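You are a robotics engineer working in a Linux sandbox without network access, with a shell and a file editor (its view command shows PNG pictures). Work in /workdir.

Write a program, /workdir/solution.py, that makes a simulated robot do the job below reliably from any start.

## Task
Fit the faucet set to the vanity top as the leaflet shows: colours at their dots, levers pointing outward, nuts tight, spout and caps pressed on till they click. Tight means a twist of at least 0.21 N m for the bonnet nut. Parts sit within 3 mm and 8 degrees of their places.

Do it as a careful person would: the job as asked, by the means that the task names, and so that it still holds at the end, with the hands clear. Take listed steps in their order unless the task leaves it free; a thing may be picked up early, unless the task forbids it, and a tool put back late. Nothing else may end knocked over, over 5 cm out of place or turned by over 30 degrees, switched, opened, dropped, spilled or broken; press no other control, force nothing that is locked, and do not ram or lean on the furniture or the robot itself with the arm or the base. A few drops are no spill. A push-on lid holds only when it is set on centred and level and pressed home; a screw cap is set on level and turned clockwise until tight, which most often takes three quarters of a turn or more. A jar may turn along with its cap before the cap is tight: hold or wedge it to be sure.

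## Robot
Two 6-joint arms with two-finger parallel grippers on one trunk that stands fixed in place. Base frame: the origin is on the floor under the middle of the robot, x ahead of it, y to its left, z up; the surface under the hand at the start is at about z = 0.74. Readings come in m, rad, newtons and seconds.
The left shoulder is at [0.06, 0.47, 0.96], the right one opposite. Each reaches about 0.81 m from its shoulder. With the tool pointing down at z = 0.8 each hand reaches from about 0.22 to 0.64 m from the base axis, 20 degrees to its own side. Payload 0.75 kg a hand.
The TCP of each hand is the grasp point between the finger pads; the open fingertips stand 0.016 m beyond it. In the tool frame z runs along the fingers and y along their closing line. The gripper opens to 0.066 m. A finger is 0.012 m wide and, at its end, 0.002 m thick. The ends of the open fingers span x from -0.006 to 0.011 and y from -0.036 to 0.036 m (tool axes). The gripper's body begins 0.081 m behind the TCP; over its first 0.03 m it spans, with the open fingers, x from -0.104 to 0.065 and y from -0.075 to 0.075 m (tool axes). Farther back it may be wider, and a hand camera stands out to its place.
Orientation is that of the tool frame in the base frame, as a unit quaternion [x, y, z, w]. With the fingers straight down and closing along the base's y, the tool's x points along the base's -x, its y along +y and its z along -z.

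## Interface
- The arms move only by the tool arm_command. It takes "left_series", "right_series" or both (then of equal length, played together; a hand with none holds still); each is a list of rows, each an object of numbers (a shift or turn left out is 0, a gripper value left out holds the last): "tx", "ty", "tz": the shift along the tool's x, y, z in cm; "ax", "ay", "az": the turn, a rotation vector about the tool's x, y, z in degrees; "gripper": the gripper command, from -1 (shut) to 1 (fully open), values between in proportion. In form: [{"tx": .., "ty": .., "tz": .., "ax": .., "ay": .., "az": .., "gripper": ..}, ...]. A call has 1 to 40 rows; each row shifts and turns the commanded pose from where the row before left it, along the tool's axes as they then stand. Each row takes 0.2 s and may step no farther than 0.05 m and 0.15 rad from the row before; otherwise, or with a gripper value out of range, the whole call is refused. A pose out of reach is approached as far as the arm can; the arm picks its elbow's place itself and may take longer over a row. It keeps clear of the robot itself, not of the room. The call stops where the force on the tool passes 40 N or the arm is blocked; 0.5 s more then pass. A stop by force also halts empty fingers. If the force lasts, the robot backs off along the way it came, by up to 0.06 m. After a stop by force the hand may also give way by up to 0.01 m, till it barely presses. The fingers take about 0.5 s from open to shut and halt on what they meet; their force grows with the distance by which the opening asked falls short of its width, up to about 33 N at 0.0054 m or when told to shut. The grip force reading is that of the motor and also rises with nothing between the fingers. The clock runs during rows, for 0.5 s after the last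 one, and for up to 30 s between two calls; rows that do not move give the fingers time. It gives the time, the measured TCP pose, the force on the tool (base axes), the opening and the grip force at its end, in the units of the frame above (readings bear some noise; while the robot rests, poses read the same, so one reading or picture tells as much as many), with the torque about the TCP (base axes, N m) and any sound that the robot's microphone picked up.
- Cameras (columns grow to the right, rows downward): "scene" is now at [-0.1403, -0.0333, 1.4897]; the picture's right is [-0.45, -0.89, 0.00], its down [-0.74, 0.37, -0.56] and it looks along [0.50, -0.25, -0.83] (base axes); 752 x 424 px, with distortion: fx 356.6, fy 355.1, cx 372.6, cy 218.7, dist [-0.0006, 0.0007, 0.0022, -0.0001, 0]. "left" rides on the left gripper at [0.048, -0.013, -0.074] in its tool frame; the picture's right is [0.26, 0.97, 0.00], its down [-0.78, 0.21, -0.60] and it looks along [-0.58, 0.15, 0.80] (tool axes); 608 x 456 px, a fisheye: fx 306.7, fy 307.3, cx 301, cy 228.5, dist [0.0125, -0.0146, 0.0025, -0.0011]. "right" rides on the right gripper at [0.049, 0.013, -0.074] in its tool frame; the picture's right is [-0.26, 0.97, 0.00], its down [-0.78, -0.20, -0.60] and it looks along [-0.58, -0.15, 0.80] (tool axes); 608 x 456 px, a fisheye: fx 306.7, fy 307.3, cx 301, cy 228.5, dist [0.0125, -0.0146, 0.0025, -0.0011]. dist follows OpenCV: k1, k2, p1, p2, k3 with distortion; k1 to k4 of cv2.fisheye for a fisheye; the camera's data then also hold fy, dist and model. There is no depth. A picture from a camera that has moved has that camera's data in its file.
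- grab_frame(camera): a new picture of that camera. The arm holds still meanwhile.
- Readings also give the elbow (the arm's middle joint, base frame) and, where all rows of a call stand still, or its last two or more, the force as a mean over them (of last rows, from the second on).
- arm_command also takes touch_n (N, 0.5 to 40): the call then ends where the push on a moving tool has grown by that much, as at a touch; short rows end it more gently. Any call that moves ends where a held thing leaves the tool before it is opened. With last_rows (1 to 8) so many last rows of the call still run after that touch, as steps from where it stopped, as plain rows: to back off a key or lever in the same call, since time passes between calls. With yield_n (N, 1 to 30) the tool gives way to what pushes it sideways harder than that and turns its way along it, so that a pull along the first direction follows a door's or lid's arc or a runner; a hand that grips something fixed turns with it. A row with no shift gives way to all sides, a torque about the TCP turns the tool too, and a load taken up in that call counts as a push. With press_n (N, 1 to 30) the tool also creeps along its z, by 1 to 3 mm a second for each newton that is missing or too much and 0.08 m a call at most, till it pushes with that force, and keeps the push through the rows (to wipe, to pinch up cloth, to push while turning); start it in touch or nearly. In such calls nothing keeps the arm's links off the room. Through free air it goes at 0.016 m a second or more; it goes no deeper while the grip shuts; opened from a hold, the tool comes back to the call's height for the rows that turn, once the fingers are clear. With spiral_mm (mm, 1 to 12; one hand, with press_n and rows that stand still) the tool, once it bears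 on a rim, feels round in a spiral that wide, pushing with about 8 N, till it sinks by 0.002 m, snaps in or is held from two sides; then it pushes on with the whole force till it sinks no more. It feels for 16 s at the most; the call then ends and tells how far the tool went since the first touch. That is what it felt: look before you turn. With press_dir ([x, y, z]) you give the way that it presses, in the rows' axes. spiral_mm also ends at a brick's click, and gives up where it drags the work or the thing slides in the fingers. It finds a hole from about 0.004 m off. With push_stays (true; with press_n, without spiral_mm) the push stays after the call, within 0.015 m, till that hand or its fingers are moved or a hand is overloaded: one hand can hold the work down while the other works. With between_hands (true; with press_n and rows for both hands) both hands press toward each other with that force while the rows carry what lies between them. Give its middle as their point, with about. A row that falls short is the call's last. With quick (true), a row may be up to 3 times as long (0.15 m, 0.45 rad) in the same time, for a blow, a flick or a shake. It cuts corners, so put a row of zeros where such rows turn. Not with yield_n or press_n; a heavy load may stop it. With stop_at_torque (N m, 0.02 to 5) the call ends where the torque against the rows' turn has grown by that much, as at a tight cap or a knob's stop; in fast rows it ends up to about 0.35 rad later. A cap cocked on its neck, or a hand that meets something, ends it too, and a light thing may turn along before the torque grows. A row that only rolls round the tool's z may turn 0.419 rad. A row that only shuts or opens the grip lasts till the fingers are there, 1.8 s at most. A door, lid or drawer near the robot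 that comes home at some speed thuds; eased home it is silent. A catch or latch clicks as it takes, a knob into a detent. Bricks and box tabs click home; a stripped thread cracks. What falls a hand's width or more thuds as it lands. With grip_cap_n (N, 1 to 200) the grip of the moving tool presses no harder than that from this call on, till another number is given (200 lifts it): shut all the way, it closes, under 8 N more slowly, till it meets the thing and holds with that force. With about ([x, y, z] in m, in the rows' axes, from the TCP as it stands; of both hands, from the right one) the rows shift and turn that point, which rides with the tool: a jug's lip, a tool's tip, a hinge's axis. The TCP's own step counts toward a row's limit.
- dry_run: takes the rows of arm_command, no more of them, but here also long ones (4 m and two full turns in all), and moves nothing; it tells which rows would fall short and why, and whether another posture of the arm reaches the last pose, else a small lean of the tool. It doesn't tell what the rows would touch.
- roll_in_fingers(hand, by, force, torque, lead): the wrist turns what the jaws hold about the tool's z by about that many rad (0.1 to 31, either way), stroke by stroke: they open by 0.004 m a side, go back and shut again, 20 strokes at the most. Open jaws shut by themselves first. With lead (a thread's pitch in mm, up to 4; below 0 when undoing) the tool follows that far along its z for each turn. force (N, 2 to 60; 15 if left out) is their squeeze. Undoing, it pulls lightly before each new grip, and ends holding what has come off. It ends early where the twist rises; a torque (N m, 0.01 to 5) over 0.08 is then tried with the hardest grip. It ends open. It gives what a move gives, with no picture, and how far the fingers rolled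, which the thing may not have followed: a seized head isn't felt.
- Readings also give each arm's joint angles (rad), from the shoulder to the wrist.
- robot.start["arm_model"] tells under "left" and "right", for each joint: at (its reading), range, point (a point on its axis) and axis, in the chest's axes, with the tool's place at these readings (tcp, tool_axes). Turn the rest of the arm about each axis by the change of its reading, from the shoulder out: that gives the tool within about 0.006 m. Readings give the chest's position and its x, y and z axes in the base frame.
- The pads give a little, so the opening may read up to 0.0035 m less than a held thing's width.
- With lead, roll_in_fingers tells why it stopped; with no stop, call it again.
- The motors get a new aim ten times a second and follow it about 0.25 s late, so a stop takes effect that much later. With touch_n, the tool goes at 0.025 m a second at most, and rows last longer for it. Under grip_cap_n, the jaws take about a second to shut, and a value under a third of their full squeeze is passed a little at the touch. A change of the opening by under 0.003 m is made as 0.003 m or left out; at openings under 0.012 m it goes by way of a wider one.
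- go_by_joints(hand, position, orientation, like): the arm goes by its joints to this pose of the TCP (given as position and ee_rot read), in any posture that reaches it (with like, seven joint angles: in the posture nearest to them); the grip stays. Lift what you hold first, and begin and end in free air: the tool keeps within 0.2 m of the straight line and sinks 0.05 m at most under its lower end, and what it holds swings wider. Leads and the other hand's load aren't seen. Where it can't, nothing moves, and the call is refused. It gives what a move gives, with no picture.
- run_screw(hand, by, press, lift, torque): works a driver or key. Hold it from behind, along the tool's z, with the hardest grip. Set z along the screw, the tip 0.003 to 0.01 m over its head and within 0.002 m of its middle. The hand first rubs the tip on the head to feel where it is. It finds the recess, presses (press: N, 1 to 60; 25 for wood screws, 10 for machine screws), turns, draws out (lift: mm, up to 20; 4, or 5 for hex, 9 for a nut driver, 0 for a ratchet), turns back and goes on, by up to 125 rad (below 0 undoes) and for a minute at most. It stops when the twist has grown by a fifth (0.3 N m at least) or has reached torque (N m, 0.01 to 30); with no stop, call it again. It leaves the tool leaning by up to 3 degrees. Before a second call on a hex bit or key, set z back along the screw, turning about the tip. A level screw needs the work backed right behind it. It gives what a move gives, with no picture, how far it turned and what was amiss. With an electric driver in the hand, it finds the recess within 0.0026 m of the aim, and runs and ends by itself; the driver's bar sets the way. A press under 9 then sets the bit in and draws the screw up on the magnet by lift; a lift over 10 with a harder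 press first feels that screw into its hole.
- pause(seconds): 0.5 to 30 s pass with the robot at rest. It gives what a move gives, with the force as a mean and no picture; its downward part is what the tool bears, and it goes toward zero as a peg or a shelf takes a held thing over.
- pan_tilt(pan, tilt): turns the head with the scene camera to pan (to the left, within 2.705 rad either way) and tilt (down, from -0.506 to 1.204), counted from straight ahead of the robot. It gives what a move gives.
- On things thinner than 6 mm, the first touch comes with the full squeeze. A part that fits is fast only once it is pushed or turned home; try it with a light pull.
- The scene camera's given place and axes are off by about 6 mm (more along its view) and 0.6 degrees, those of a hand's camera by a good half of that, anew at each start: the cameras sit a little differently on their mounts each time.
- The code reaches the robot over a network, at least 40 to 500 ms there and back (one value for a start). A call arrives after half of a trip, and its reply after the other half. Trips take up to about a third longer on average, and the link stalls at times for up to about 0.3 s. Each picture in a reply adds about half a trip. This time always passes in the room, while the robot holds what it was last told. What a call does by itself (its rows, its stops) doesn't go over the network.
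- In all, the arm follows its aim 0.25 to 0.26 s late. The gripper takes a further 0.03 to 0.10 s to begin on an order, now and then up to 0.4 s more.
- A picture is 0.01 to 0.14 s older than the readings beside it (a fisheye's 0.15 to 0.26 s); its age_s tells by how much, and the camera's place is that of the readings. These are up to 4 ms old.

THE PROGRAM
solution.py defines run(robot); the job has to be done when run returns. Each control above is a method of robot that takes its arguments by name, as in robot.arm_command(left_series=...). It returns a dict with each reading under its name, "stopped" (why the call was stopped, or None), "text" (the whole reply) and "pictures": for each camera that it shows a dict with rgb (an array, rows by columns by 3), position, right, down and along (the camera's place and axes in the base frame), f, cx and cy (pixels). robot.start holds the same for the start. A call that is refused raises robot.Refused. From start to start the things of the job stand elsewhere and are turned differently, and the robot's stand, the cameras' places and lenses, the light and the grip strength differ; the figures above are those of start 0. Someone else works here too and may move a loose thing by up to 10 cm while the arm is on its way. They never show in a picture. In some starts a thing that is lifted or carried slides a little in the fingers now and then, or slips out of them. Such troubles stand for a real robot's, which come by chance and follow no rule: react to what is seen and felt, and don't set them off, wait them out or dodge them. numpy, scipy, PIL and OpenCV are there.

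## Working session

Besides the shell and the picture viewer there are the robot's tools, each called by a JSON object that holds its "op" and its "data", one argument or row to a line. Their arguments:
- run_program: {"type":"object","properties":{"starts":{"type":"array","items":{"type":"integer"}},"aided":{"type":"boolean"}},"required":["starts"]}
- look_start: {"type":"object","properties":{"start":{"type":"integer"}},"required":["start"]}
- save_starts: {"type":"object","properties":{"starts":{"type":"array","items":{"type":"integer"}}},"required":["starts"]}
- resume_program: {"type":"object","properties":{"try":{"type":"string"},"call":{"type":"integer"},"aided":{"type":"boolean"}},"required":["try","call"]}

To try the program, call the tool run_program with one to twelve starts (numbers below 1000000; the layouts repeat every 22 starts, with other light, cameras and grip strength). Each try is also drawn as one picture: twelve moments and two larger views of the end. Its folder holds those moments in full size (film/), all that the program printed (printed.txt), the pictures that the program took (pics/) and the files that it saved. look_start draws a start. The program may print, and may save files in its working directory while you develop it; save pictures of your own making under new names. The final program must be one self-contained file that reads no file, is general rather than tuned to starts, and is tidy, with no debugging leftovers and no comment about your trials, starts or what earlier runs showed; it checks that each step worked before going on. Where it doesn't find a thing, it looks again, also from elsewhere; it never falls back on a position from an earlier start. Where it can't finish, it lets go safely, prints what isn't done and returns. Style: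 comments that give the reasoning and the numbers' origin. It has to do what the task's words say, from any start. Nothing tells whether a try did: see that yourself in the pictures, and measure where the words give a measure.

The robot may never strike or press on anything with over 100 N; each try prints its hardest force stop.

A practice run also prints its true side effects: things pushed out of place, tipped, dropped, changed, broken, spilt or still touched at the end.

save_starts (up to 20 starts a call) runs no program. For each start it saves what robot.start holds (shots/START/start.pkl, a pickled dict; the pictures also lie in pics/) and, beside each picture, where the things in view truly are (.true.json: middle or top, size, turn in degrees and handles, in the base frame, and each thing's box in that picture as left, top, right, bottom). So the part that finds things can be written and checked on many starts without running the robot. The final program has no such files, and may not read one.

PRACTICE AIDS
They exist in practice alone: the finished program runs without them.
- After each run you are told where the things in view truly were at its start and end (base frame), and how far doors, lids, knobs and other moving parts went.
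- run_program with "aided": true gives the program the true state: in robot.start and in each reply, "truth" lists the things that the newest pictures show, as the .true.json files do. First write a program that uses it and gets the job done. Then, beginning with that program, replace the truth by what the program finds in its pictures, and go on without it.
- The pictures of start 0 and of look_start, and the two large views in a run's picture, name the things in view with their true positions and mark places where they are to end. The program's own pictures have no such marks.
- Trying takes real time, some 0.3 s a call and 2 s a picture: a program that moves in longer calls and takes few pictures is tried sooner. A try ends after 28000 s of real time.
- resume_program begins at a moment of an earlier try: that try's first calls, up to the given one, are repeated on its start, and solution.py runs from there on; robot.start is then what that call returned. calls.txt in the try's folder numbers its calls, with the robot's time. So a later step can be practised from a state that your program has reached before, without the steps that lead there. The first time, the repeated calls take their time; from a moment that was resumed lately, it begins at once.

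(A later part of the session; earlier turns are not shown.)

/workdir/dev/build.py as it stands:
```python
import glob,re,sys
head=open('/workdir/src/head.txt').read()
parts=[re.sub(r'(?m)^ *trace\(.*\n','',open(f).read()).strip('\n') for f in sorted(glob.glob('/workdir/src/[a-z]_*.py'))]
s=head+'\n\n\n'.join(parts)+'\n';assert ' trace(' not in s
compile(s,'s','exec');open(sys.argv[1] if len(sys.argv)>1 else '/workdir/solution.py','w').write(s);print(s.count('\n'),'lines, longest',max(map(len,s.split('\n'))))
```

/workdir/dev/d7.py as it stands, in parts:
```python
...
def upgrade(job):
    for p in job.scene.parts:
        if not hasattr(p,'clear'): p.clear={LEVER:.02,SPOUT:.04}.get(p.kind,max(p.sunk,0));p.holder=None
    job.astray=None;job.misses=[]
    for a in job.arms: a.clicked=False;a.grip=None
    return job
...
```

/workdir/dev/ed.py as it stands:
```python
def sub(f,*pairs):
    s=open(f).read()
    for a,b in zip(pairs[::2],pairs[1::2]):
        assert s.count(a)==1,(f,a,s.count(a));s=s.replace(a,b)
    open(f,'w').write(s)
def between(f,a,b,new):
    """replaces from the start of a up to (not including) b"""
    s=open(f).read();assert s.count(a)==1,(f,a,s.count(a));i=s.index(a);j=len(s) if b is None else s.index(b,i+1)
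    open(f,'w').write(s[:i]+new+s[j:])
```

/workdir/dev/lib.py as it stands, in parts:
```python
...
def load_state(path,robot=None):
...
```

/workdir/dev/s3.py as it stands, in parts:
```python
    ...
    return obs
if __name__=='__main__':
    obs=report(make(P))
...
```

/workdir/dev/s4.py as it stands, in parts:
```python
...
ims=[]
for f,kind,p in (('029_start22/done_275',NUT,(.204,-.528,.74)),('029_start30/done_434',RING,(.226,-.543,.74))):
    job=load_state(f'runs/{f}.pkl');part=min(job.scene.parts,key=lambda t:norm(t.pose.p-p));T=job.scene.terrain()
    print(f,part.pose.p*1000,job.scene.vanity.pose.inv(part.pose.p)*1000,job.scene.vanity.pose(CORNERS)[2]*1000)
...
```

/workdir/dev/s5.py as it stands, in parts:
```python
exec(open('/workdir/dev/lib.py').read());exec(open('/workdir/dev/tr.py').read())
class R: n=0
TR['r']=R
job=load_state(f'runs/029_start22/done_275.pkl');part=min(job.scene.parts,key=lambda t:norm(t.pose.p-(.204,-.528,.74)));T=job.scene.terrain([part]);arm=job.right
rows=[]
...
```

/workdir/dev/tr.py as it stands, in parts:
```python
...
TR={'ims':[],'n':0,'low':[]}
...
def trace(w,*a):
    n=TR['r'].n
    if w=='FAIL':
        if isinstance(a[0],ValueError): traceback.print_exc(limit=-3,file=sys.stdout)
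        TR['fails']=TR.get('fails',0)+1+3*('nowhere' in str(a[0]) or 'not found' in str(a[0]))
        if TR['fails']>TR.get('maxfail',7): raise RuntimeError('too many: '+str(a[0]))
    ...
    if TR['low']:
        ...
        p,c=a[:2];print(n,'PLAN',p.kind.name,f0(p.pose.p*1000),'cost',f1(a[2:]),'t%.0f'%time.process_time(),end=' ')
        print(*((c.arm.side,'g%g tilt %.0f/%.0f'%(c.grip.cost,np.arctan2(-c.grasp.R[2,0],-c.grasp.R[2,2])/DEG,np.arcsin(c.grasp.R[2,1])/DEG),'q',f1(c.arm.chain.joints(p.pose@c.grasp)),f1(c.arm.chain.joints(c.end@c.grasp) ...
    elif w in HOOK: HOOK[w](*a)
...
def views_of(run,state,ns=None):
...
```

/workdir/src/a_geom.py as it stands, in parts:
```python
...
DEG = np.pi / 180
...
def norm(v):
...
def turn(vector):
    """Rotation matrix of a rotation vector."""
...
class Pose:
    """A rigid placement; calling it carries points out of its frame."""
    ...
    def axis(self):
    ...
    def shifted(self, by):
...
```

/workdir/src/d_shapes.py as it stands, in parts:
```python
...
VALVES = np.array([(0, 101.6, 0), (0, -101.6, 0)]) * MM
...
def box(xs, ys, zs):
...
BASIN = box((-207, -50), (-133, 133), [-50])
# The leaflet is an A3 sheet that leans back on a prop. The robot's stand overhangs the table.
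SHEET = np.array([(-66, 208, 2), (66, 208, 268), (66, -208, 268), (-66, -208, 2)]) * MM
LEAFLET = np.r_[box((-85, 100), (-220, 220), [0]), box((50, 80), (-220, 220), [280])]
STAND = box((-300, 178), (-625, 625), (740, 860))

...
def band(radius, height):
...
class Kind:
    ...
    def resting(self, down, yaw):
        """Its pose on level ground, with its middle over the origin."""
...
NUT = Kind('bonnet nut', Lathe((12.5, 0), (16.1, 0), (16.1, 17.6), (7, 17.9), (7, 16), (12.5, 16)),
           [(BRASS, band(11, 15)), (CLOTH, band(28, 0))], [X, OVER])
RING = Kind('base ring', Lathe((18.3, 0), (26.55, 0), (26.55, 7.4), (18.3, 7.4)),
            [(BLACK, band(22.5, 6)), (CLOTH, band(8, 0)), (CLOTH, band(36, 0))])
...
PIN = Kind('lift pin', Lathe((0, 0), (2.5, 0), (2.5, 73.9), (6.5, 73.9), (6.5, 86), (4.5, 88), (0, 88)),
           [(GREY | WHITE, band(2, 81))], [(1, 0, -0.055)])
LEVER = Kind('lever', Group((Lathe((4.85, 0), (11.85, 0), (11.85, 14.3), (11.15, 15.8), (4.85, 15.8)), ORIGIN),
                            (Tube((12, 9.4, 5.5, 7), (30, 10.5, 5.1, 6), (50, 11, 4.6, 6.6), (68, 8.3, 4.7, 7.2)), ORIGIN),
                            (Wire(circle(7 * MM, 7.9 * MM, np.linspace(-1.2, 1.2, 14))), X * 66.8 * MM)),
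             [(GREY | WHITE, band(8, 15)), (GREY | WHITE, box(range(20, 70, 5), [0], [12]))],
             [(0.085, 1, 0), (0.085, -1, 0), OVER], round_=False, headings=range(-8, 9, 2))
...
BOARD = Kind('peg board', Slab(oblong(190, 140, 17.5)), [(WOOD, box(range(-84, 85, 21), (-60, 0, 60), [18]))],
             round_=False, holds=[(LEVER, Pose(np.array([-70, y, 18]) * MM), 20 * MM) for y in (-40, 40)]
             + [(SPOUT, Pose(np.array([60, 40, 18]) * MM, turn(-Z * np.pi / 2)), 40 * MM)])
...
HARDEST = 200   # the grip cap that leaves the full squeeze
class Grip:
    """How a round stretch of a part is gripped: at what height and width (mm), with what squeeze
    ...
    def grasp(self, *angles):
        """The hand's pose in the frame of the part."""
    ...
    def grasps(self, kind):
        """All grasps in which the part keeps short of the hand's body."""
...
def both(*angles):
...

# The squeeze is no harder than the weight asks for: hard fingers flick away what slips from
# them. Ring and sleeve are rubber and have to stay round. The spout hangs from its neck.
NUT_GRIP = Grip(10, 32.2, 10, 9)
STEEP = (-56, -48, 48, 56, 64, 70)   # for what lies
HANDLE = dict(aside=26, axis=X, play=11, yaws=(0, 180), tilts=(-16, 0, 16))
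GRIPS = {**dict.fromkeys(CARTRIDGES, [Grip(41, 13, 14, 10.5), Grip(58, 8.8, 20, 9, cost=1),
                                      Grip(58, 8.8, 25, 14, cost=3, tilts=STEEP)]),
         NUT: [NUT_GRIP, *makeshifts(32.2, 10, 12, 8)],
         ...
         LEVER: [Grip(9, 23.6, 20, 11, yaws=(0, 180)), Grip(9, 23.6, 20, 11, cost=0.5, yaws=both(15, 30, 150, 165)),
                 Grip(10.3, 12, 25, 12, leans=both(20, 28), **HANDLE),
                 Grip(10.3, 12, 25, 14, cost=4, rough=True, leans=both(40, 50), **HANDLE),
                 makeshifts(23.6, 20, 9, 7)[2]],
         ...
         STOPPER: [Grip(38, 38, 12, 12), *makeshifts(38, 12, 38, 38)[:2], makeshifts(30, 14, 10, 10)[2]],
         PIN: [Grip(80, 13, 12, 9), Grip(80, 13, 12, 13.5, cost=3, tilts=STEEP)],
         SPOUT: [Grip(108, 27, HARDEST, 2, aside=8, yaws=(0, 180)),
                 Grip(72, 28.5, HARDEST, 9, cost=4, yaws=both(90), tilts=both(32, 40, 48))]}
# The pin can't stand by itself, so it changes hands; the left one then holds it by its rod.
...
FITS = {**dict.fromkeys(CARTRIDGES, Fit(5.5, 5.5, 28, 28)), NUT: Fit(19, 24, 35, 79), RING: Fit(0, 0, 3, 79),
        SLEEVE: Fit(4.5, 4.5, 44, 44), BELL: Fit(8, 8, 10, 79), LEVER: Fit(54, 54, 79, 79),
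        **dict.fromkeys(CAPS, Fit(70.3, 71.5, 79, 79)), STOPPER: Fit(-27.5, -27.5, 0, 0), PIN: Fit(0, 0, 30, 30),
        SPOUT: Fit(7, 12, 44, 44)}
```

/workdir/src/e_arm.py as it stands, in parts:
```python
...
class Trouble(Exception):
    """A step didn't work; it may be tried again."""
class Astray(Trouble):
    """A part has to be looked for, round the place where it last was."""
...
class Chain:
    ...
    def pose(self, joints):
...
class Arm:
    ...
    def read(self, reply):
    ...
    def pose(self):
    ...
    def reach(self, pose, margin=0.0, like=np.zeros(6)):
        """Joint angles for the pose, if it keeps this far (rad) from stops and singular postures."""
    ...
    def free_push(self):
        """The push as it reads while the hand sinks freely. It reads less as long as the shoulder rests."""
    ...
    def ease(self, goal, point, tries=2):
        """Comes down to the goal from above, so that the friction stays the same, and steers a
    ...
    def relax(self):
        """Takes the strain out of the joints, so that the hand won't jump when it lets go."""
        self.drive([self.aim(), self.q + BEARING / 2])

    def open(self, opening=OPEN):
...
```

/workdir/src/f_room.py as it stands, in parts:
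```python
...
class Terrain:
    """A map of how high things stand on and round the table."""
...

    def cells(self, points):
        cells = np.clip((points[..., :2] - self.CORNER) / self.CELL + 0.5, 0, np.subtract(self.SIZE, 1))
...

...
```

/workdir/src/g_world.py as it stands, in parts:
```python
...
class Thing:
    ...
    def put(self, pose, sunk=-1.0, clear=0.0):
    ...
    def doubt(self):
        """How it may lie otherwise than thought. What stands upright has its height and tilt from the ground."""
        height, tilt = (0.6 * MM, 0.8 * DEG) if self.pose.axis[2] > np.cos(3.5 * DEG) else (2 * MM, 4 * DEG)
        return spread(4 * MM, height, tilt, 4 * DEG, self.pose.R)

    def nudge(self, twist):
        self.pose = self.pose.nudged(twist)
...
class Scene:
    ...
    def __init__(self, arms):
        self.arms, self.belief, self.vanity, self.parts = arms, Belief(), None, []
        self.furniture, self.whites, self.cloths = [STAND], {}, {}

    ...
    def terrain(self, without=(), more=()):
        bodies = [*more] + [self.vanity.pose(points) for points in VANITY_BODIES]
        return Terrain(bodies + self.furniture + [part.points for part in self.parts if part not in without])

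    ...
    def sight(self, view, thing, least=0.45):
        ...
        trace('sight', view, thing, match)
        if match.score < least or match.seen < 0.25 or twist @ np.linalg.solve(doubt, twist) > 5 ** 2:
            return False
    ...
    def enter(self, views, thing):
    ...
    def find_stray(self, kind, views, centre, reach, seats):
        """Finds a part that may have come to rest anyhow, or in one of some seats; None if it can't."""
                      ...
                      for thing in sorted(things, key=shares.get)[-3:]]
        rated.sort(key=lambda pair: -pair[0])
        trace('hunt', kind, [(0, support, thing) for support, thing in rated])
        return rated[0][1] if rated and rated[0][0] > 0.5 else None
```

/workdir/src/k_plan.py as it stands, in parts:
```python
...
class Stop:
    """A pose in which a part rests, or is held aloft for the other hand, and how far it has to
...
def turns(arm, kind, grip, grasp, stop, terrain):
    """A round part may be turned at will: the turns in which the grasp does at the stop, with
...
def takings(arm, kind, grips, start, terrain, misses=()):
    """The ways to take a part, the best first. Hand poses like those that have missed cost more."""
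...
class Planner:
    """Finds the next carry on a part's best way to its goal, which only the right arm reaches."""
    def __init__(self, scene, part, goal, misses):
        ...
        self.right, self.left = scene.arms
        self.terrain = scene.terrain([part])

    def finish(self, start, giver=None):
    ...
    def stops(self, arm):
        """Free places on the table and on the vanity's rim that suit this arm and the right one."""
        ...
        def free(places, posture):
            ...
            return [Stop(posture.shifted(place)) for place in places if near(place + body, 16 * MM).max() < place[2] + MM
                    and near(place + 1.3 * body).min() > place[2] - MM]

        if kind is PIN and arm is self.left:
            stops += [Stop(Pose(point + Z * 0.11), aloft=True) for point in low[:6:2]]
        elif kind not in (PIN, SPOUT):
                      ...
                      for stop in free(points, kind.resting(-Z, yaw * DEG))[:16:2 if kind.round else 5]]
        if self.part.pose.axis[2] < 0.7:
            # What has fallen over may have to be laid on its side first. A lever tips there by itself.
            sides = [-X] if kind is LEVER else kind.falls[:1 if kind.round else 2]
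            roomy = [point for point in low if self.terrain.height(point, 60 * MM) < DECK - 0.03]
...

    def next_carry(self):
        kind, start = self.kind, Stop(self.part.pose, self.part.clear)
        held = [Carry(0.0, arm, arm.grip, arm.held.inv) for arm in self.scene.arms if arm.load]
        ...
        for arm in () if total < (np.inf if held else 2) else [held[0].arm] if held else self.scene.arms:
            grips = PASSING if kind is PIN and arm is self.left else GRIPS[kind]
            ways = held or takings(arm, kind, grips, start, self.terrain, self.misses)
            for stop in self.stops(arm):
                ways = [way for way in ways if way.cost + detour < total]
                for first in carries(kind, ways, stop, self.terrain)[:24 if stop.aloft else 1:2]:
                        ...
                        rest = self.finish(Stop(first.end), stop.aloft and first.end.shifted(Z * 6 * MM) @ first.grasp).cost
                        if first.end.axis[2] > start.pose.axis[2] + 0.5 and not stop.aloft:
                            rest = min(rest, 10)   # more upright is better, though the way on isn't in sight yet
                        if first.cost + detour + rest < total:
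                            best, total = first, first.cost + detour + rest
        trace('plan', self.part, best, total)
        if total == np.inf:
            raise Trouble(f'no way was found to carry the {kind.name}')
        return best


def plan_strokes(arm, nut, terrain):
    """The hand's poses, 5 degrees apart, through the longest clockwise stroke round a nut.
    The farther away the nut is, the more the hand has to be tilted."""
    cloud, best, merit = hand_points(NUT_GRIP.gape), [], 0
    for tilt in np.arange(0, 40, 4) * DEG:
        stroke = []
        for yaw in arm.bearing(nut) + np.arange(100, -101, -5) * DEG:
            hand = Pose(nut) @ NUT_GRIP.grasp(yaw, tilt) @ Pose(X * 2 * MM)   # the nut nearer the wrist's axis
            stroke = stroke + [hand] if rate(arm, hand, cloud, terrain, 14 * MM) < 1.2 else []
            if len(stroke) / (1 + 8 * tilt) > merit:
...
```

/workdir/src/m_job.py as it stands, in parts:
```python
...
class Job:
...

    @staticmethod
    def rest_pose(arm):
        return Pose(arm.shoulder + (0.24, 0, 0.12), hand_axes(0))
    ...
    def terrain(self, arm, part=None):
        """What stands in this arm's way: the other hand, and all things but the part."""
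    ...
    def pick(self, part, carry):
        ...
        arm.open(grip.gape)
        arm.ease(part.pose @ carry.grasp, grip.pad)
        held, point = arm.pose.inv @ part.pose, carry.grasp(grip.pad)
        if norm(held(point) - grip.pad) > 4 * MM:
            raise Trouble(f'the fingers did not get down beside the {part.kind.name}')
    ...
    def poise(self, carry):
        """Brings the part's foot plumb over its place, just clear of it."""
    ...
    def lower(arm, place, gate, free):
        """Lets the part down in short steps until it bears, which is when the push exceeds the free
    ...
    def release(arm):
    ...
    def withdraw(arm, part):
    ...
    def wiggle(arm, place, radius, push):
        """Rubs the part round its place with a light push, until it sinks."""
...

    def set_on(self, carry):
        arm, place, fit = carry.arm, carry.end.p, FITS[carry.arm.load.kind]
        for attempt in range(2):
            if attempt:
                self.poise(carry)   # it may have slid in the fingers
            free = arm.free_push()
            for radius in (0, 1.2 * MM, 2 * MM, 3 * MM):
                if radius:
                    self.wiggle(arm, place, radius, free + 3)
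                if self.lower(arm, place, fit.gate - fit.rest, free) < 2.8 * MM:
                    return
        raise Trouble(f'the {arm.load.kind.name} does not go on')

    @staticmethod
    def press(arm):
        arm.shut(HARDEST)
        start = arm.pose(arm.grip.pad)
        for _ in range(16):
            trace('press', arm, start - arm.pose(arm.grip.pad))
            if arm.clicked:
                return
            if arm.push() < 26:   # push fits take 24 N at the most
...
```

```bash
cd /workdir && python3 - <<'E'
exec(open('dev/ed.py').read())
sub('src/g_world.py','''        """How it may lie otherwise than thought. What stands upright has its height and tilt from the ground."""
        height, tilt = (0.6 * MM, 0.8 * DEG) if self.pose.axis[2] > np.cos(3.5 * DEG) else (2 * MM, 4 * DEG)
''','''        """How it may lie otherwise than thought. What stands upright has its height and tilt from
        the ground; but a lever off its peg doesn't stand."""
        stands = self.pose.axis[2] > np.cos(3.5 * DEG) and (self.kind is not LEVER or self.holder)
        height, tilt = (0.6 * MM, 0.8 * DEG) if stands else (2 * MM, 4 * DEG)
''',
'''        return Terrain(bodies + self.furniture''','''        bodies += [(part.pose @ seat)(np.r_[band(4, 0), band(4, height / MM)])
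                   for part in self.parts if part.kind is BOARD for _, seat, height in BOARD.holds]
        return Terrain(bodies + self.furniture''',
'match.seen < 0.25 or','match.seen < 0.18 or',
'[STAND], {}, {}','[*STAND], {}, {}')
sub('src/d_shapes.py','''The robot's stand overhangs the table.
''','''The robot's stand, with the arms' feet on it,
# overhangs the table.
''',"STAND = box((-300, 178), (-625, 625), (740, 860))","STAND = [box((-300, 178), (-625, 625), (740, 860))] + [box((-20, 150), (y - 70, y + 70), [895]) for y in (470, -470)]",
"Grip(10.3, 12, 25, 14, cost=4, rough=True, leans=both(40, 50), **HANDLE)","Grip(10.3, 12, 25, 14, cost=4, rough=True, leans=both(40, 50, 130, 140), **HANDLE)")
sub('src/f_room.py','''    def cells(self, points):''','''    def pare(self):
        """Takes all things to be a cell slimmer, which lets the fingers graze them."""
        self.heights = cv2.erode(self.heights, np.ones((3, 3)))
        self.widened = {0: self.heights}

    def cells(self, points):''')
sub('src/k_plan.py','''    def next_carry(self):
''','''    def search(self):
''','''        if total == np.inf:
            raise Trouble(f'no way was found to carry the {kind.name}')
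        return best
''','''        return best

    def next_carry(self):
        for _ in range(3):
            carry = self.search()
            if carry.arm:
                return carry
            self.terrain.pare()
        if self.right.load or self.left.load:
            raise Trouble(f'no way was found to carry the {self.kind.name}')
        raise Astray(self.part, self.part.middle, 'lies where no hand can grip it')   # or it was seen amiss
''')
between('src/m_job.py','    def set_on(self','    @staticmethod\n    def press','''    def set_on(self, carry):
        arm, part, place = carry.arm, carry.arm.load, carry.end.p
        for attempt in range(3):
            if attempt:
                self.poise(carry)   # it may have slid in the fingers
            free = arm.free_push()
            for radius in (0, 1.2 * MM, 2 * MM, 3 * MM):
                if radius:
                    self.wiggle(arm, place, radius, free + 3)
                height = self.lower(arm, place, FITS[part.kind].gate - FITS[part.kind].rest, free)
                if height < 2.8 * MM:
                    return
        if height > carry.stop.clear - 10 * MM:
            raise Trouble(f'the {part.kind.name} does not go on')
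        # It is on far enough not to fall. Let go, it may right itself, and it can be gripped afresh.
        part.put(arm.pose @ arm.held, clear=carry.stop.clear - height)
        self.release(arm)
        self.withdraw(arm, part)
        raise Astray(part, place, 'has jammed')

''')
sub('src/m_job.py','''        arm.ease(part.pose @ carry.grasp, grip.pad)
''','''        arm.ease(part.pose @ carry.grasp, grip.pad)
        arm.relax()
''')
sub('src/e_arm.py',"so that the hand won't jump when it lets go.","so that the hand won't jump when it grips or lets go.")
E
cat > dev/s7.py <<'E'
exec(open('/workdir/dev/lib.py').read());exec(open('/workdir/dev/tr.py').read())
class R: n=0
TR['r']=R;TR['go']=1;keep=lambda *a:0
def plan(job,part,kind,place,yaw=0.):
    job.scene.furniture[:1]=STAND;job.right.load=job.left.load=None
    fit=FITS[kind];home=job.scene.vanity.pose@Pose(place+Z*fit.home,turn(Z*yaw));g=Stop(home.shifted(Z*(fit.rest-fit.home)),fit.clear-fit.rest)
    try:
      for i in range(4):
        c=Planner(job.scene,part,g,[]).next_carry();part.put(c.end);print('    tilt %.0f'%(np.arccos(np.clip(c.end.axis[2],-1,1))/DEG))
        if c.stop is g: break
    except Trouble as e: print(e)
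if __name__=='__main__':
  for f,kind,p in (('029_start22/done_275',NUT,(.204,-.528,.74)),('029_start30/done_434',RING,(.226,-.543,.74))):
    job=load_state(f'runs/{f}.pkl');plan(job,min(job.scene.parts,key=lambda t:norm(t.pose.p-p)),kind,VALVES[1])
  job,V=views_of('029_start42','done_743',[766,768,770]);part=min(job.scene.parts,key=lambda t:norm(t.pose.p-(.521,-.565,.757)));job.scene.parts.remove(part)
  t=job.scene.find_stray(LEVER,list(V.values()),np.array([.528,-.57,.766]),.04,[]);job.scene.enter(list(V.values()),t);print(t.middle*1000,np.arccos(t.pose.axis[2])/DEG)
  p0=t.pose
  plan(job,t,LEVER,VALVES[0],np.pi/2)
  for down in LEVER.falls:
    print('fall',down);t.put(LEVER.resting(down,-1.3).shifted((.5,-.6,.7575)) if 0 else LEVER.resting(down,-1.3).shifted((.36,-.66,.74)));plan(job,t,LEVER,VALVES[0],np.pi/2)
E
time python3 dev/s7.py
```

```text
0 PLAN bonnet nut (204 -528 740) cost (inf) t2 
0 PLAN bonnet nut (204 -528 740) cost (11.7) t4 right g4 tilt 55/5 q (-0.6 0.7 2.2 0.2 1.2 -3.0) (1.0 0.2 2.5 -0.0 -0.6 0.1) to (303 -129 825)
    tilt 0
0 PLAN bonnet nut (303 -129 825) cost (0.2) t4 right g0 tilt 0/0 q (1.0 0.4 1.7 -0.0 1.0 -0.1) (0.2 0.2 1.9 -0.0 0.9 -0.1) to (423 -401 849)
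    tilt 0
0 PLAN base ring (226 -543 740) cost (8.1) t7 right g4 tilt 8/0 q (-0.4 0.2 2.6 -0.2 0.4 2.6) (0.9 0.4 1.7 0.0 0.9 0.1) to (367 -131 825)
    tilt 0
0 PLAN base ring (367 -131 825) cost (0.2) t8 right g0 tilt 0/0 q (0.8 0.5 1.6 0.0 1.1 0.0) (0.2 0.3 1.9 0.0 0.9 -0.1) to (427 -404 825)
    tilt 0
0   hunt lever 0.00/0.66(514 -578 766 0) 0.00/0.65(514 -578 766 180) 0.00/0.58(516 -577 766 0)
0   sight lever 0.66/1.00 (0.8 2.8 -2.4)
0   sight lever 0.66/1.00 (0.4 -2.0 0.8)
0   sight lever 0.62/1.00 (-1.1 -0.7 -0.0)
[ 512.07 -577.59  762.78] 3.1695455268773323
0 PLAN lever (506 -547 757) cost (0.9) t23 right g0 tilt 0/0 q (-0.2 0.6 1.6 0.1 0.9 -1.9) (0.6 0.4 1.5 0.0 1.2 2.3) to (425 -200 879)
    tilt 0
fall (0.085, 1, 0)
0 PLAN lever (347 -631 753) cost (inf) t23 
0 PLAN lever (347 -631 753) cost (inf) t23 
0 PLAN lever (347 -631 753) cost (inf) t24 
the lever lies where no hand can grip it
fall (0.085, -1, 0)
0 PLAN lever (357 -628 753) cost (inf) t24 
0 PLAN lever (357 -628 753) cost (inf) t24 
0 PLAN lever (357 -628 753) cost (inf) t24 
the lever lies where no hand can grip it
fall (1e-06, 0, 1)
0 PLAN lever (368 -690 756) cost (11.3) t25 right g4 tilt -124/0 q (-0.2 0.6 2.4 1.2 -0.9 -0.1) (-0.4 0.5 2.1 -1.2 0.6 -0.8) to (373 -714 752)
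    tilt 90
0 PLAN lever (373 -714 752) cost (2.5) t25 right g0 tilt -40/0 q (-0.9 1.0 1.3 0.5 1.6 -2.6) (0.8 0.8 1.0 -0.5 1.8 -0.7) to (425 -200 879)
    tilt 0
real	0m24.849s
user	0m24.854s
sys	0m0.181s
```

```bash
cd /workdir && python3 - <<'E'
exec(open('dev/ed.py').read())
sub('src/f_room.py','''a cell slimmer, which lets the fingers graze them."""
        self.heights = cv2.erode(self.heights, np.ones((3, 3)))''','''a little slimmer and lower, which lets the fingers graze them."""
        self.heights = cv2.erode(self.heights, np.ones((3, 3))) - 0.7 * MM''')
sub('src/d_shapes.py',"HANDLE = dict(aside=26, axis=X, play=11,","HANDLE = dict(aside=26, axis=X,","leans=both(20, 28), **HANDLE","play=11, leans=both(20, 28), **HANDLE",
"Grip(10.3, 12, 25, 14, cost=4, rough=True, leans=both(40, 50, 130, 140), **HANDLE)","Grip(10.3, 12, 25, 14, cost=4, rough=True, play=8, leans=both(45, 135), **HANDLE)")
sub('src/g_world.py',"        rated.sort(key=lambda pair: -pair[0])\n        trace('hunt', kind, [(0","        rated.sort(key=lambda pair: -pair[0] - 0.02 * pair[1].pose.axis[2])   # in doubt, it hasn't turned over\n        trace('hunt', kind, [(0")
E
python3 dev/s7.py | tail -16 | cut -c1-170; cp dev/full.py solution.py
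```

```text
fall (0.085, 1, 0)
0 PLAN lever (347 -631 753) cost (inf) t23 
0 PLAN lever (347 -631 753) cost (10.8) t24 right g4 tilt 0/-45 q (-0.3 0.9 1.5 -0.3 1.5 -1.9) (-1.2 0.9 1.4 0.3 1.6 1.9) to (222 -781 740)
    tilt 0
0 PLAN lever (222 -781 740) cost (0.3) t24 right g0 tilt 0/0 q (-1.1 0.4 2.1 -0.0 0.6 -1.0) (0.6 0.4 1.5 0.0 1.2 -0.8) to (425 -200 879)
    tilt 0
fall (0.085, -1, 0)
0 PLAN lever (357 -628 753) cost (inf) t25 
0 PLAN lever (357 -628 753) cost (inf) t25 
0 PLAN lever (357 -628 753) cost (inf) t25 
the lever lies where no hand can grip it
fall (1e-06, 0, 1)
0 PLAN lever (368 -690 756) cost (11.3) t26 right g4 tilt -124/0 q (-0.2 0.6 2.4 1.2 -0.9 -0.1) (-0.4 0.5 2.1 -1.2 0.6 -0.8) to (373 -714 752)
    tilt 90
0 PLAN lever (373 -714 752) cost (2.5) t26 right g0 tilt -40/0 q (-0.9 1.0 1.3 0.5 1.6 -2.6) (0.8 0.8 1.0 -0.5 1.8 -0.7) to (425 -200 879)
    tilt 0
```

```bash
cd /workdir && python3 - <<'E'
exec(open('dev/ed.py').read())
sub('src/d_shapes.py',"leans=both(45, 135)","leans=both(45, 90, 135)")
sub('src/k_plan.py',"sides = [-X] if kind is LEVER else kind.falls[:1 if kind.round else 2]","sides = [*kind.falls[:1 if kind.round else 2]] + [-X] * (kind is LEVER)",
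"on its side first. A lever tips there by itself.","on its side first, or a lever stood on its hub.")
E
python3 dev/s7.py | tail -18 | cut -c1-170
```

```text
0 PLAN lever (506 -547 757) cost (0.9) t27 right g0 tilt 0/0 q (-0.2 0.6 1.6 0.1 0.9 -1.9) (0.6 0.4 1.5 0.0 1.2 2.3) to (425 -200 879)
    tilt 0
fall (0.085, 1, 0)
0 PLAN lever (347 -631 753) cost (inf) t28 
0 PLAN lever (347 -631 753) cost (10.8) t29 right g4 tilt 0/-45 q (-0.3 0.9 1.5 -0.3 1.5 -1.9) (-1.2 0.9 1.4 0.3 1.6 1.9) to (222 -781 740)
    tilt 0
0 PLAN lever (222 -781 740) cost (0.3) t29 right g0 tilt 0/0 q (-1.1 0.4 2.1 -0.0 0.6 -1.0) (0.6 0.4 1.5 0.0 1.2 -0.8) to (425 -200 879)
    tilt 0
fall (0.085, -1, 0)
0 PLAN lever (357 -628 753) cost (inf) t29 
0 PLAN lever (357 -628 753) cost (inf) t30 
0 PLAN lever (357 -628 753) cost (inf) t30 
the lever lies where no hand can grip it
fall (1e-06, 0, 1)
0 PLAN lever (368 -690 756) cost (11.3) t31 right g4 tilt -124/0 q (-0.2 0.6 2.4 1.2 -0.9 -0.1) (-0.4 0.5 2.1 -1.2 0.6 -0.8) to (373 -714 752)
    tilt 90
0 PLAN lever (373 -714 752) cost (2.5) t31 right g0 tilt -40/0 q (-0.9 1.0 1.3 0.5 1.6 -2.6) (0.8 0.8 1.0 -0.5 1.8 -0.7) to (425 -200 879)
    tilt 0
```

```bash
cd /workdir && python3 - <<'E'
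exec(open('dev/ed.py').read())
sub('src/k_plan.py',"    def search(self):\n",'''    def search(self, unseen):
        """Looks two carries ahead. A way on that isn't in sight by then is taken to cost so much."""
''','''                        if first.end.axis[2] > start.pose.axis[2] + 0.5 and not stop.aloft:
                            rest = min(rest, 10)   # more upright is better, though the way on isn't in sight yet
''','''                        if not stop.aloft:   # more upright is better in any case
                            rest = min(rest, 10 if first.end.axis[2] > start.pose.axis[2] + 0.5 else unseen)
''','''        for _ in range(3):
            carry = self.search()
''','''        for unseen in (np.inf, np.inf, 30):
            carry = self.search(unseen)
''')
E
python3 dev/s7.py | tail -15 | cut -c1-170
```

```text
0 PLAN lever (347 -631 753) cost (inf) t24 
0 PLAN lever (347 -631 753) cost (10.8) t25 right g4 tilt 0/-45 q (-0.3 0.9 1.5 -0.3 1.5 -1.9) (-1.2 0.9 1.4 0.3 1.6 1.9) to (222 -781 740)
    tilt 0
0 PLAN lever (222 -781 740) cost (0.3) t25 right g0 tilt 0/0 q (-1.1 0.4 2.1 -0.0 0.6 -1.0) (0.6 0.4 1.5 0.0 1.2 -0.8) to (425 -200 879)
    tilt 0
fall (0.085, -1, 0)
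0 PLAN lever (357 -628 753) cost (inf) t26 
0 PLAN lever (357 -628 753) cost (inf) t26 
0 PLAN lever (357 -628 753) cost (inf) t26 
the lever lies where no hand can grip it
fall (1e-06, 0, 1)
0 PLAN lever (368 -690 756) cost (11.3) t27 right g4 tilt -124/0 q (-0.2 0.6 2.4 1.2 -0.9 -0.1) (-0.4 0.5 2.1 -1.2 0.6 -0.8) to (373 -714 752)
    tilt 90
0 PLAN lever (373 -714 752) cost (2.5) t27 right g0 tilt -40/0 q (-0.9 1.0 1.3 0.5 1.6 -2.6) (0.8 0.8 1.0 -0.5 1.8 -0.7) to (425 -200 879)
    tilt 0
```

```bash
cd /workdir && cat > dev/s8.py <<'E'
exec(open('/workdir/dev/s7.py').read().split("if __name__")[0]);trace=lambda *a:0
rng=np.random.default_rng(int(sys.argv[1]))
for kind,st,place in [((LEVER,743,VALVES[0]),(SPOUT,743,SHANK),(PIN,743,GUIDE),(CAPS[0],743,VALVES[0]),(STOPPER,743,DRAIN),(BELL,667,VALVES[0]),(SLEEVE,602,SHANK),(NUT,140,VALVES[0]),(CARTRIDGES[0],37,VALVES[0]))[int(i)] for i in sys.argv[2]]:
  for down in kind.falls:
    out=[]
    for i in range(4):
      job=load_state(f'runs/029_start42/done_{st}.pkl');job.scene.furniture[:1]=STAND;part=next(p for p in job.scene.parts if p.kind is kind and not p.fitted);T=job.scene.terrain([part])
      while True:
        pose=kind.resting(down,rng.uniform(0,6.28)).shifted(np.r_[part.pose.p[:2]+rng.uniform(-.17,.17,2),.74])
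        if T.height(pose(kind.points),12*MM).max()<.741: break
      part.put(pose);fit=FITS[kind];home=job.scene.vanity.pose@Pose(place+Z*fit.home,turn(Z*(np.pi if kind is SPOUT else np.pi/2)));g=Stop(home.shifted(Z*(fit.rest-fit.home)),fit.clear-fit.rest)
      try:
        for k in range(4):
          c=Planner(job.scene,part,g,[]).next_carry();part.put(c.end);job.left.load=None
          if c.stop.aloft: job.left.load=part;job.left.grip=c.grip;job.left.held=c.grasp.inv;job.left.q=job.left.reach(c.end@c.grasp)
          if c.stop is g: break
        out.append(k+1 if c.stop is g else 'loop')
      except Trouble: out.append('X%d%s'%(k,f0(pose.p[:2]*1000)))
    print(kind.name,down,out,'t%.0f'%time.process_time(),flush=True)
E
(timeout 500 python3 dev/s8.py 1 0123 > /tmp/a.txt 2>&1 & timeout 500 python3 dev/s8.py 1 45678 > /tmp/b.txt 2>&1; wait); cat /tmp/a.txt /tmp/b.txt
```

```text
lever (0.085, 1, 0) ['X0(352 -628)', 2, 'X0(295 -595)', 'X0(557 -511)'] t8
lever (0.085, -1, 0) ['X0(352 -599)', 2, 2, 2] t16
lever (1e-06, 0, 1) ['X0(569 -498)', 'X0(317 -714)', 2, 2] t21
spout (0.04, 1, 0.11) ['X0(633 -857)', 'X0(567 -777)', 'X0(690 -764)', 1] t23
spout (0.04, -1, 0.11) ['X0(476 -805)', 1, 'X0(706 -802)', 1] t25
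lift pin (1, 0, -0.055) ['X0(515 27)', 'X0(447 45)', 'X0(499 97)', 'X0(466 -13)'] t28
red cap [1. 0. 0.] ['X0(213 -652)', 2, 1, 2] t34
red cap (1e-06, 0, 1) [2, 2, 2, 2] t39
drain stopper (1, 0, -0.12) [1, 2, 1, 2] t11
drain stopper (1e-06, 0, 1) [2, 2, 2, 2] t26
handle bell (1, 0, 0.29) [2, 2, 2, 2] t33
handle bell (1e-06, 0, 1) [2, 2, 2, 2] t42
seal sleeve [1. 0. 0.] [2, 1, 2, 2] t59
bonnet nut [1. 0. 0.] [1, 2, 2, 2] t78
bonnet nut (1e-06, 0, 1) [2, 2, 2, 2] t89
red cartridge (1, 0, 0.12) ['X0(681 -31)', 'X0(414 23)', 'X0(539 -179)', 'X0(622 40)'] t92
red cartridge (1, 0, -0.1) [2, 1, 'X0(517 -191)', 'X0(641 147)'] t97
```

```bash
cd /workdir && cat > dev/s9.py <<'E'
exec(open('/workdir/dev/s7.py').read().split("if __name__")[0]);trace=lambda *a:0
for d in sorted(glob.glob('runs/02[89]_*')):
    S=sorted(int(f.split('_')[-1][:-4]) for f in glob.glob(d+'/done_*.pkl'))
    if len(S)<16: continue
    job=load_state(f'{d}/done_{S[15]}.pkl');job.scene.furniture[:1]=STAND;part=next(p for p in job.scene.parts if p.kind is PIN);T=job.scene.terrain([part])
    g=Stop(job.scene.vanity.pose@Pose(GUIDE),.03);grip=GRIPS[PIN][1];best=lambda arm,s,t:min([c for c,_ in turns(arm,PIN,grip,grip.grasp(0,t*DEG,0),s,T)],default=np.inf)
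    print(d[5:],f0(g.pose.p[:2]*1000),f1([best(job.right,g,t) for t in (-64,-56,-48,48,56,64,70)]),'block',f0(part.pose.p[:2]*1000),f1([min(best(a,Stop(part.pose,.022),t) for a in job.arms) for t in (-64,56,64,70)]))
E
python3 dev/s9.py; grep -n -A8 "^def hand_axes" src/a_geom.py
```

```text
028_start11 (470 -300) (1.8 1.4 1.1 1.3 1.7 2.0 1.9) block (532 45) (2.1 1.6 2.1 1.9)
028_start12 (513 -355) (1.9 1.5 1.1 1.3 1.7 1.9 1.8) block (554 -110) (2.1 1.9 2.4 2.8)
028_start14 (567 -201) (2.1 1.7 1.3 1.2 1.7 2.2 2.1) block (621 143) (2.4 1.7 2.2 2.0)
028_start17 (516 -246) (2.1 1.5 1.2 1.3 1.7 2.0 1.9) block (580 128) (2.1 1.7 2.0 1.9)
028_start19 (517 -353) (2.3 1.7 1.1 1.3 1.7 2.0 1.9) block (549 36) (2.1 1.7 2.2 2.1)
028_start21 (518 -245) (1.9 1.6 1.2 1.3 1.7 2.1 2.0) block (569 59) (2.1 1.7 2.1 2.0)
029_start23 (561 -204) (2.0 1.6 1.3 1.2 1.7 2.1 2.0) block (619 178) (2.1 1.7 2.1 1.9)
029_start25 (566 -298) (2.0 1.6 1.2 1.2 1.7 2.1 1.9) block (594 95) (2.1 1.7 2.2 2.1)
029_start26 (611 -255) (2.1 1.6 1.3 1.1 1.7 2.2 2.2) block (645 126) (2.2 1.7 2.2 2.1)
029_start28 (513 -249) (1.9 1.5 1.2 1.3 1.7 2.0 1.9) block (536 87) (2.1 1.7 2.0 1.9)
029_start29 (517 -156) (2.0 1.6 1.2 1.2 1.7 2.1 2.1) block (610 189) (2.1 1.7 2.1 1.9)
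029_start30 (466 -302) (1.8 1.4 1.1 1.3 1.7 2.0 1.9) block (556 19) (2.2 1.7 2.3 2.1)
029_start32 (519 -249) (2.0 1.6 1.2 1.3 1.7 2.1 1.9) block (561 49) (2.2 1.7 2.2 2.1)
029_start33 (470 -299) (1.8 1.4 1.1 1.3 1.7 2.0 1.9) block (532 45) (2.1 1.6 2.1 2.0)
029_start35 (522 -249) (2.0 1.6 1.2 1.3 1.7 2.1 2.0) block (573 88) (2.1 1.7 2.1 2.0)
029_start38 (516 -346) (1.9 1.5 1.1 1.3 1.7 1.9 1.8) block (572 -103) (2.2 2.0 2.4 inf)
87:def hand_axes(yaw, tilt=0.0, lean=0.0):
88-    """Tool axes with the fingers down, tilted toward the heading yaw and leant to its left."""
89-    return turn(Z * yaw) @ turn(Y * (np.pi - tilt)) @ turn(X * -lean)
```

```bash
cd /workdir && python3 - <<'E'
exec(open('dev/ed.py').read())
sub('src/d_shapes.py',"""STEEP = (-56, -48, 48, 56, 64, 70)   # for what lies
""","""STEEP = (-56, -48, 48, 56, 64, 70)   # to stand up what lies
ASTRIDE = dict(cost=4, rough=True, tilts=both(60, 75, 90, 105, 120))   # to lay it elsewhere
""","Grip(58, 8.8, 25, 14, cost=3, tilts=STEEP)]),","Grip(58, 8.8, 25, 14, cost=3, tilts=STEEP), Grip(15, 16.4, 16, 13, **ASTRIDE)]),",
"Grip(80, 13, 12, 13.5, cost=3, tilts=STEEP)],","Grip(80, 13, 12, 13.5, cost=3, play=10, tilts=STEEP),\n               Grip(80, 13, 12, 13.5, play=10, **ASTRIDE)],",
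"tilts=both(32, 40, 48))]}","tilts=both(32, 40, 48, 56)),\n                 Grip(66, 28.7, HARDEST, 9, yaws=both(90, 65, 115), **ASTRIDE)]}")
sub('src/k_plan.py',"""        self.terrain = scene.terrain([part])
""","""        self.terrain, self.fallen = scene.terrain([part]), part.pose.axis[2] < 0.7

    def passes(self, arm):
        return self.kind is PIN and arm is self.left and not self.fallen
""","        if kind is PIN and arm is self.left:\n","        if self.passes(arm):\n","        if self.part.pose.axis[2] < 0.7:\n","        if self.fallen:\n",
"PASSING if kind is PIN and arm is self.left else","PASSING if self.passes(arm) else")
E
(timeout 500 python3 dev/s8.py 1 1122 > /tmp/a.txt 2>&1 & timeout 500 python3 dev/s8.py 2 880 > /tmp/b.txt 2>&1; wait); cat /tmp/a.txt /tmp/b.txt
```

```text
spout (0.04, 1, 0.11) ['X0(750 -742)', 1, 'X0(618 -713)', 2] t3
spout (0.04, -1, 0.11) [2, 2, 1, 1] t6
spout (0.04, 1, 0.11) [1, 2, 'X0(765 -698)', 2] t8
spout (0.04, -1, 0.11) ['X0(626 -926)', 2, 2, 2] t11
lift pin (1, 0, -0.055) [2, 2, 2, 'X0(627 102)'] t17
lift pin (1, 0, -0.055) [2, 'X0(611 -14)', 2, 2] t24
red cartridge (1, 0, 0.12) [2, 'X0(739 61)', 'X0(725 68)', 'X0(676 -2)'] t6
red cartridge (1, 0, -0.1) ['X0(723 -4)', 2, 2, 'X0(744 -21)'] t12
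red cartridge (1, 0, 0.12) [2, 2, 'X0(711 34)', 2] t20
red cartridge (1, 0, -0.1) ['X0(651 92)', 'X0(683 -1)', 'X0(747 -13)', 'X0(658 29)'] t22
lever (0.085, 1, 0) ['X0(359 -635)', 2, 'X0(296 -581)', 'X0(358 -704)'] t29
lever (0.085, -1, 0) ['X0(374 -727)', 2, 'X0(315 -680)', 'X0(342 -658)'] t36
lever (1e-06, 0, 1) ['X0(326 -698)', 'X0(383 -653)', 'X0(574 -479)', 'X0(299 -607)'] t40
```

```bash
cd /workdir && cat > dev/s10.py <<'E'
exec(open('/workdir/dev/s7.py').read().split("if __name__")[0])
job=load_state('runs/029_start42/done_743.pkl');job.scene.furniture[:1]=STAND;part=next(p for p in job.scene.parts if p.kind is LEVER);T=job.scene.terrain([part]);arm=job.right
print([(p.kind.name,f0(p.pose.p[:2]*1000)) for p in job.scene.parts if not p.fitted])
for down in LEVER.falls:
  for yaw in (0,1.5,3,4.5):
    part.put(LEVER.resting(down,yaw).shifted((.34,-.70,.74)));print(down,yaw,'axis',f1(part.pose.axis),'pt z %.1f'%(part.pose(GRIPS[LEVER][3].point)[2]*1000),[len(takings(arm,LEVER,[g],Stop(part.pose),T)) for g in GRIPS[LEVER]],[len(g.grasps(LEVER)) for g in GRIPS[LEVER]],len(Planner(job.scene,part,None,[]).stops(arm)))
E
python3 dev/s10.py
```

```text
[('peg board', '(505 -645)'), ('lever', '(445 -591)'), ('lever', '(521 -565)'), ('spout', '(562 -691)'), ('drilled block', '(567 32)'), ('lift pin', '(568 31)'), ('red cap', '(213 -667)'), ('blue cap', '(450 104)'), ('drain stopper', '(276 -674)')]
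(0.085, 1, 0) 0 axis (0.1 1.0 0.0) pt z 750.7 [0, 0, 0, 12, 0] [26, 104, 24, 36, 6] 64
(0.085, 1, 0) 1.5 axis (-1.0 0.2 0.0) pt z 750.7 [0, 0, 0, 6, 0] [26, 104, 24, 36, 6] 64
(0.085, 1, 0) 3 axis (-0.2 -1.0 0.0) pt z 750.7 [0, 0, 0, 13, 0] [26, 104, 24, 36, 6] 64
(0.085, 1, 0) 4.5 axis (1.0 -0.3 0.0) pt z 750.7 [0, 0, 0, 7, 0] [26, 104, 24, 36, 6] 64
(0.085, -1, 0) 0 axis (0.1 -1.0 0.0) pt z 750.7 [0, 0, 0, 13, 0] [26, 104, 24, 36, 6] 64
(0.085, -1, 0) 1.5 axis (1.0 0.0 0.0) pt z 750.7 [0, 0, 0, 6, 0] [26, 104, 24, 36, 6] 64
(0.085, -1, 0) 3 axis (0.1 1.0 0.0) pt z 750.7 [0, 0, 0, 13, 0] [26, 104, 24, 36, 6] 64
(0.085, -1, 0) 4.5 axis (-1.0 0.1 0.0) pt z 750.7 [0, 0, 0, 7, 0] [26, 104, 24, 36, 6] 64
(1e-06, 0, 1) 0 axis (0.0 0.0 -1.0) pt z 745.5 [0, 0, 0, 0, 0] [26, 104, 24, 36, 6] 64
(1e-06, 0, 1) 1.5 axis (0.0 0.0 -1.0) pt z 745.5 [0, 0, 0, 0, 3] [26, 104, 24, 36, 6] 64
(1e-06, 0, 1) 3 axis (-0.0 0.0 -1.0) pt z 745.5 [0, 0, 0, 0, 2] [26, 104, 24, 36, 6] 64
(1e-06, 0, 1) 4.5 axis (-0.0 -0.0 -1.0) pt z 745.5 [0, 0, 0, 0, 4] [26, 104, 24, 36, 6] 64
```

```bash
cd /workdir && python3 - <<'E'
exec(open('dev/ed.py').read())
sub('src/k_plan.py',".min() > place[2] - MM]",".min() > place[2] - 2 * MM]")
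sub('src/d_shapes.py',"Grip(15, 16.4, 16, 13, **ASTRIDE)]),","\n                                      Grip(15, 16.4, 16, 13, leans=(0, 25, -25), **ASTRIDE)]),","STEEP), \n","STEEP),\n",
"Grip(80, 13, 12, 13.5, play=10, **ASTRIDE)","Grip(80, 13, 12, 14.5, leans=(0, 25, -25), **ASTRIDE)")
E
(timeout 500 python3 dev/s8.py 1 11220 > /tmp/a.txt 2>&1 & timeout 500 python3 dev/s8.py 2 880 > /tmp/b.txt 2>&1; wait); cat /tmp/a.txt /tmp/b.txt
```

```text
spout (0.04, 1, 0.11) ['X0(750 -742)', 1, 'X0(618 -713)', 2] t3
spout (0.04, -1, 0.11) [2, 2, 1, 1] t6
spout (0.04, 1, 0.11) [1, 2, 'X0(765 -698)', 2] t8
spout (0.04, -1, 0.11) ['X0(626 -926)', 2, 2, 2] t12
lift pin (1, 0, -0.055) [2, 2, 2, 'X0(627 102)'] t20
lift pin (1, 0, -0.055) [2, 'X0(611 -14)', 2, 2] t28
lever (0.085, 1, 0) [3, 2, 'X0(593 -788)', 3] t41
lever (0.085, -1, 0) [2, 3, 2, 2] t52
lever (1e-06, 0, 1) [3, 'X0(372 -617)', 3, 2] t58
red cartridge (1, 0, 0.12) [2, 'X0(739 61)', 'X0(725 68)', 'X0(676 -2)'] t7
red cartridge (1, 0, -0.1) ['X0(723 -4)', 2, 2, 'X0(744 -21)'] t14
red cartridge (1, 0, 0.12) [2, 2, 'X0(711 34)', 2] t25
red cartridge (1, 0, -0.1) ['X0(651 92)', 'X0(683 -1)', 'X0(747 -13)', 'X0(658 29)'] t29
lever (0.085, 1, 0) [2, 2, 3, 2] t39
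lever (0.085, -1, 0) [2, 2, 2, 2] t51
lever (1e-06, 0, 1) ['X0(326 -698)', 'X0(383 -653)', 'X0(574 -479)', 'X0(299 -607)'] t57
```

```bash
cd /workdir && python3 - <<'E'
exec(open('dev/ed.py').read())
sub('src/d_shapes.py',"ASTRIDE = dict(cost=4, rough=True, tilts=both(60, 75, 90, 105, 120))   # to lay it elsewhere\n","",
"STEEP),\n                                      Grip(15, 16.4, 16, 13, leans=(0, 25, -25), **ASTRIDE)]),","STEEP), *astride(15, 16.4, 16)]),",
"STEEP),\n               Grip(80, 13, 12, 14.5, leans=(0, 25, -25), **ASTRIDE)]","STEEP), *astride(80, 13, 12)]",
"Grip(66, 28.7, HARDEST, 9, yaws=both(90, 65, 115), **ASTRIDE)","*astride(66, 28.7, HARDEST, 9, yaws=both(90, 65, 115))",
"# The squeeze is no harder",'''def astride(height, width, force, depth=14.5, **more):
    """Grips that serve to lay a fallen part elsewhere: wide and askew, or narrow."""
    more.update(cost=4, rough=True, tilts=both(*range(30, 151, 15)))
    return [Grip(height, width, force, depth, leans=(0, *both(25)), **more),
            Grip(height, width, force, depth, play=8, **more)]


# The squeeze is no harder''')
E
(timeout 500 python3 dev/s8.py 1 1122 > /tmp/a.txt 2>&1 & timeout 500 python3 dev/s8.py 2 88 > /tmp/b.txt 2>&1; wait); cat /tmp/a.txt /tmp/b.txt; sed -i 's/    job.astray=None;job.misses=\[\]/    job.astray=None;job.misses=[];job.scene.furniture[:1]=STAND/' dev/d7.py; (C=3 python3 dev/d7.py dev/st/{0,1,2,3,4,5}.pkl >/tmp/a.txt 2>&1 & C=3 python3 dev/d7.py dev/st/{6,8,10,13,15,16,18}.pkl runs/029_start29/done_3?.pkl >/tmp/b.txt 2>&1; wait); cat /tmp/a.txt /tmp/b.txt | sed 's/ q (.*) to/ to/;s/^0 PLAN//'
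```

```text
spout (0.04, 1, 0.11) ['X0(750 -742)', 1, 2, 2] t4
spout (0.04, -1, 0.11) [2, 2, 1, 1] t9
spout (0.04, 1, 0.11) [1, 2, 'X0(765 -698)', 2] t13
spout (0.04, -1, 0.11) ['X0(626 -926)', 2, 2, 2] t18
lift pin (1, 0, -0.055) [2, 2, 2, 'X0(627 102)'] t28
lift pin (1, 0, -0.055) [2, 'X0(611 -14)', 2, 2] t38
red cartridge (1, 0, 0.12) [2, 'X0(739 61)', 'X0(725 68)', 'X0(676 -2)'] t8
red cartridge (1, 0, -0.1) ['X0(723 -4)', 2, 2, 'X0(744 -21)'] t16
red cartridge (1, 0, 0.12) [2, 2, 'X0(711 34)', 2] t27
red cartridge (1, 0, -0.1) [3, 'X0(683 -1)', 'X0(747 -13)', 'X0(658 29)'] t37
dev/st/0.pkl
 bonnet nut (204 -527 740) cost (inf) t4 
 bonnet nut (204 -527 740) cost (11.7) t7 right g4 tilt 55/5 to (332 -128 825)
dev/st/1.pkl
 red cartridge (628 118 746) cost (3.6) t19 left g0 tilt -32/0 to (293 97 740)
 bonnet nut (506 50 740) cost (4.1) t25 left g0 tilt 16/0 to (343 -32 825)
 lift pin (619 177 746) cost (6.5) t44 left g0 tilt -48/0 to (293 67 850)
 lift pin (293 67 850) cost (2.5) t44 right g0 tilt -24/0 to (561 -204 825)
dev/st/2.pkl
 red cartridge (593 167 745) cost (3.8) t48 left g0 tilt 16/0 to (310 186 740)
 blue cartridge (606 287 746) cost (3.0) t51 left g0 tilt 8/0 to (220 125 740)
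 bonnet nut (423 93 740) cost (3.7) t53 left g0 tilt 8/0 to (301 27 825)
 lift pin (599 227 746) cost (8.0) t77 left g0 tilt -48/0 to (280 125 850)
 lift pin (280 125 850) cost (3.9) t77 right g0 tilt 32/0 to (521 -143 825)
dev/st/3.pkl
 lift pin (595 93 746) cost (5.8) t98 left g0 tilt -48/0 to (298 32 850)
 lift pin (298 32 850) cost (1.8) t99 right g0 tilt -16/0 to (565 -300 825)
dev/st/4.pkl
 red cartridge (614 72 746) cost (3.3) t102 left g0 tilt 32/0 to (374 45 740)
 blue cartridge (676 176 746) cost (3.0) t105 left g0 tilt 32/0 to (314 15 740)
 bonnet nut (513 -1 740) cost (4.9) t109 left g0 tilt 24/0 to (314 15 740)
 base ring (436 -17 740) cost (3.2) t115 left g0 tilt 16/0 to (314 15 740)
 lever (641 -534 758) cost (3.9) t122 right g0 tilt 8/0 to (338 -705 740)
 lift pin (644 124 746) cost (6.2) t133 left g0 tilt -48/0 to (314 15 850)
 lift pin (314 15 850) cost (2.2) t134 right g0 tilt -16/0 to (611 -257 825)
dev/st/5.pkl
 lift pin (516 187 746) cost (8.5) t166 left g0 tilt -48/0 to (339 123 850)
 lift pin (339 123 850) cost (4.6) t167 right g0 tilt 40/0 to (518 -147 825)
dev/st/6.pkl
 red cartridge (560 32 746) cost (3.3) t3 right g1 tilt 40/0 to (474 -148 830)
dev/st/8.pkl
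min() iterable argument is empty
dev/st/10.pkl
dev/st/13.pkl
 lift pin (572 88 746) cost (5.9) t54 left g0 tilt -48/0 to (282 20 850)
 lift pin (282 20 850) cost (1.8) t54 right g0 tilt -16/0 to (521 -249 825)
dev/st/15.pkl
 lift pin (526 131 746) cost (5.6) t75 left g0 tilt -48/0 to (305 24 850)
 lift pin (305 24 850) cost (1.7) t75 right g0 tilt -16/0 to (516 -245 825)
dev/st/16.pkl
dev/st/18.pkl
runs/029_start29/done_37.pkl
 red cartridge (612 128 745) cost (4.4) t93 left g0 tilt -32/0 to (281 176 740)
 blue cartridge (609 248 745) cost (3.2) t96 left g0 tilt 8/0 to (281 176 740)
 lift pin (610 188 746) cost (6.4) t125 left g0 tilt -48/0 to (280 116 850)
 lift pin (280 116 850) cost (2.4) t125 right g0 tilt -24/0 to (517 -156 825)
```

```bash
cd /workdir && python3 - <<'E'
exec(open('dev/ed.py').read())
sub('src/k_plan.py',"""            ways = held or takings(arm, kind, grips, start, self.terrain, self.misses)
            for stop in self.stops(arm):
""","""            stops = self.stops(arm)
            ways = stops and (held or takings(arm, kind, grips, start, self.terrain, self.misses))
            for stop in stops:
""")
E
python3 dev/build.py /tmp/s.py; python3 -m pyflakes /tmp/s.py 2>&1 | head; cp dev/full.py solution.py
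```

```text
2094 lines, longest 124
python3.13: No module named pyflakes
```

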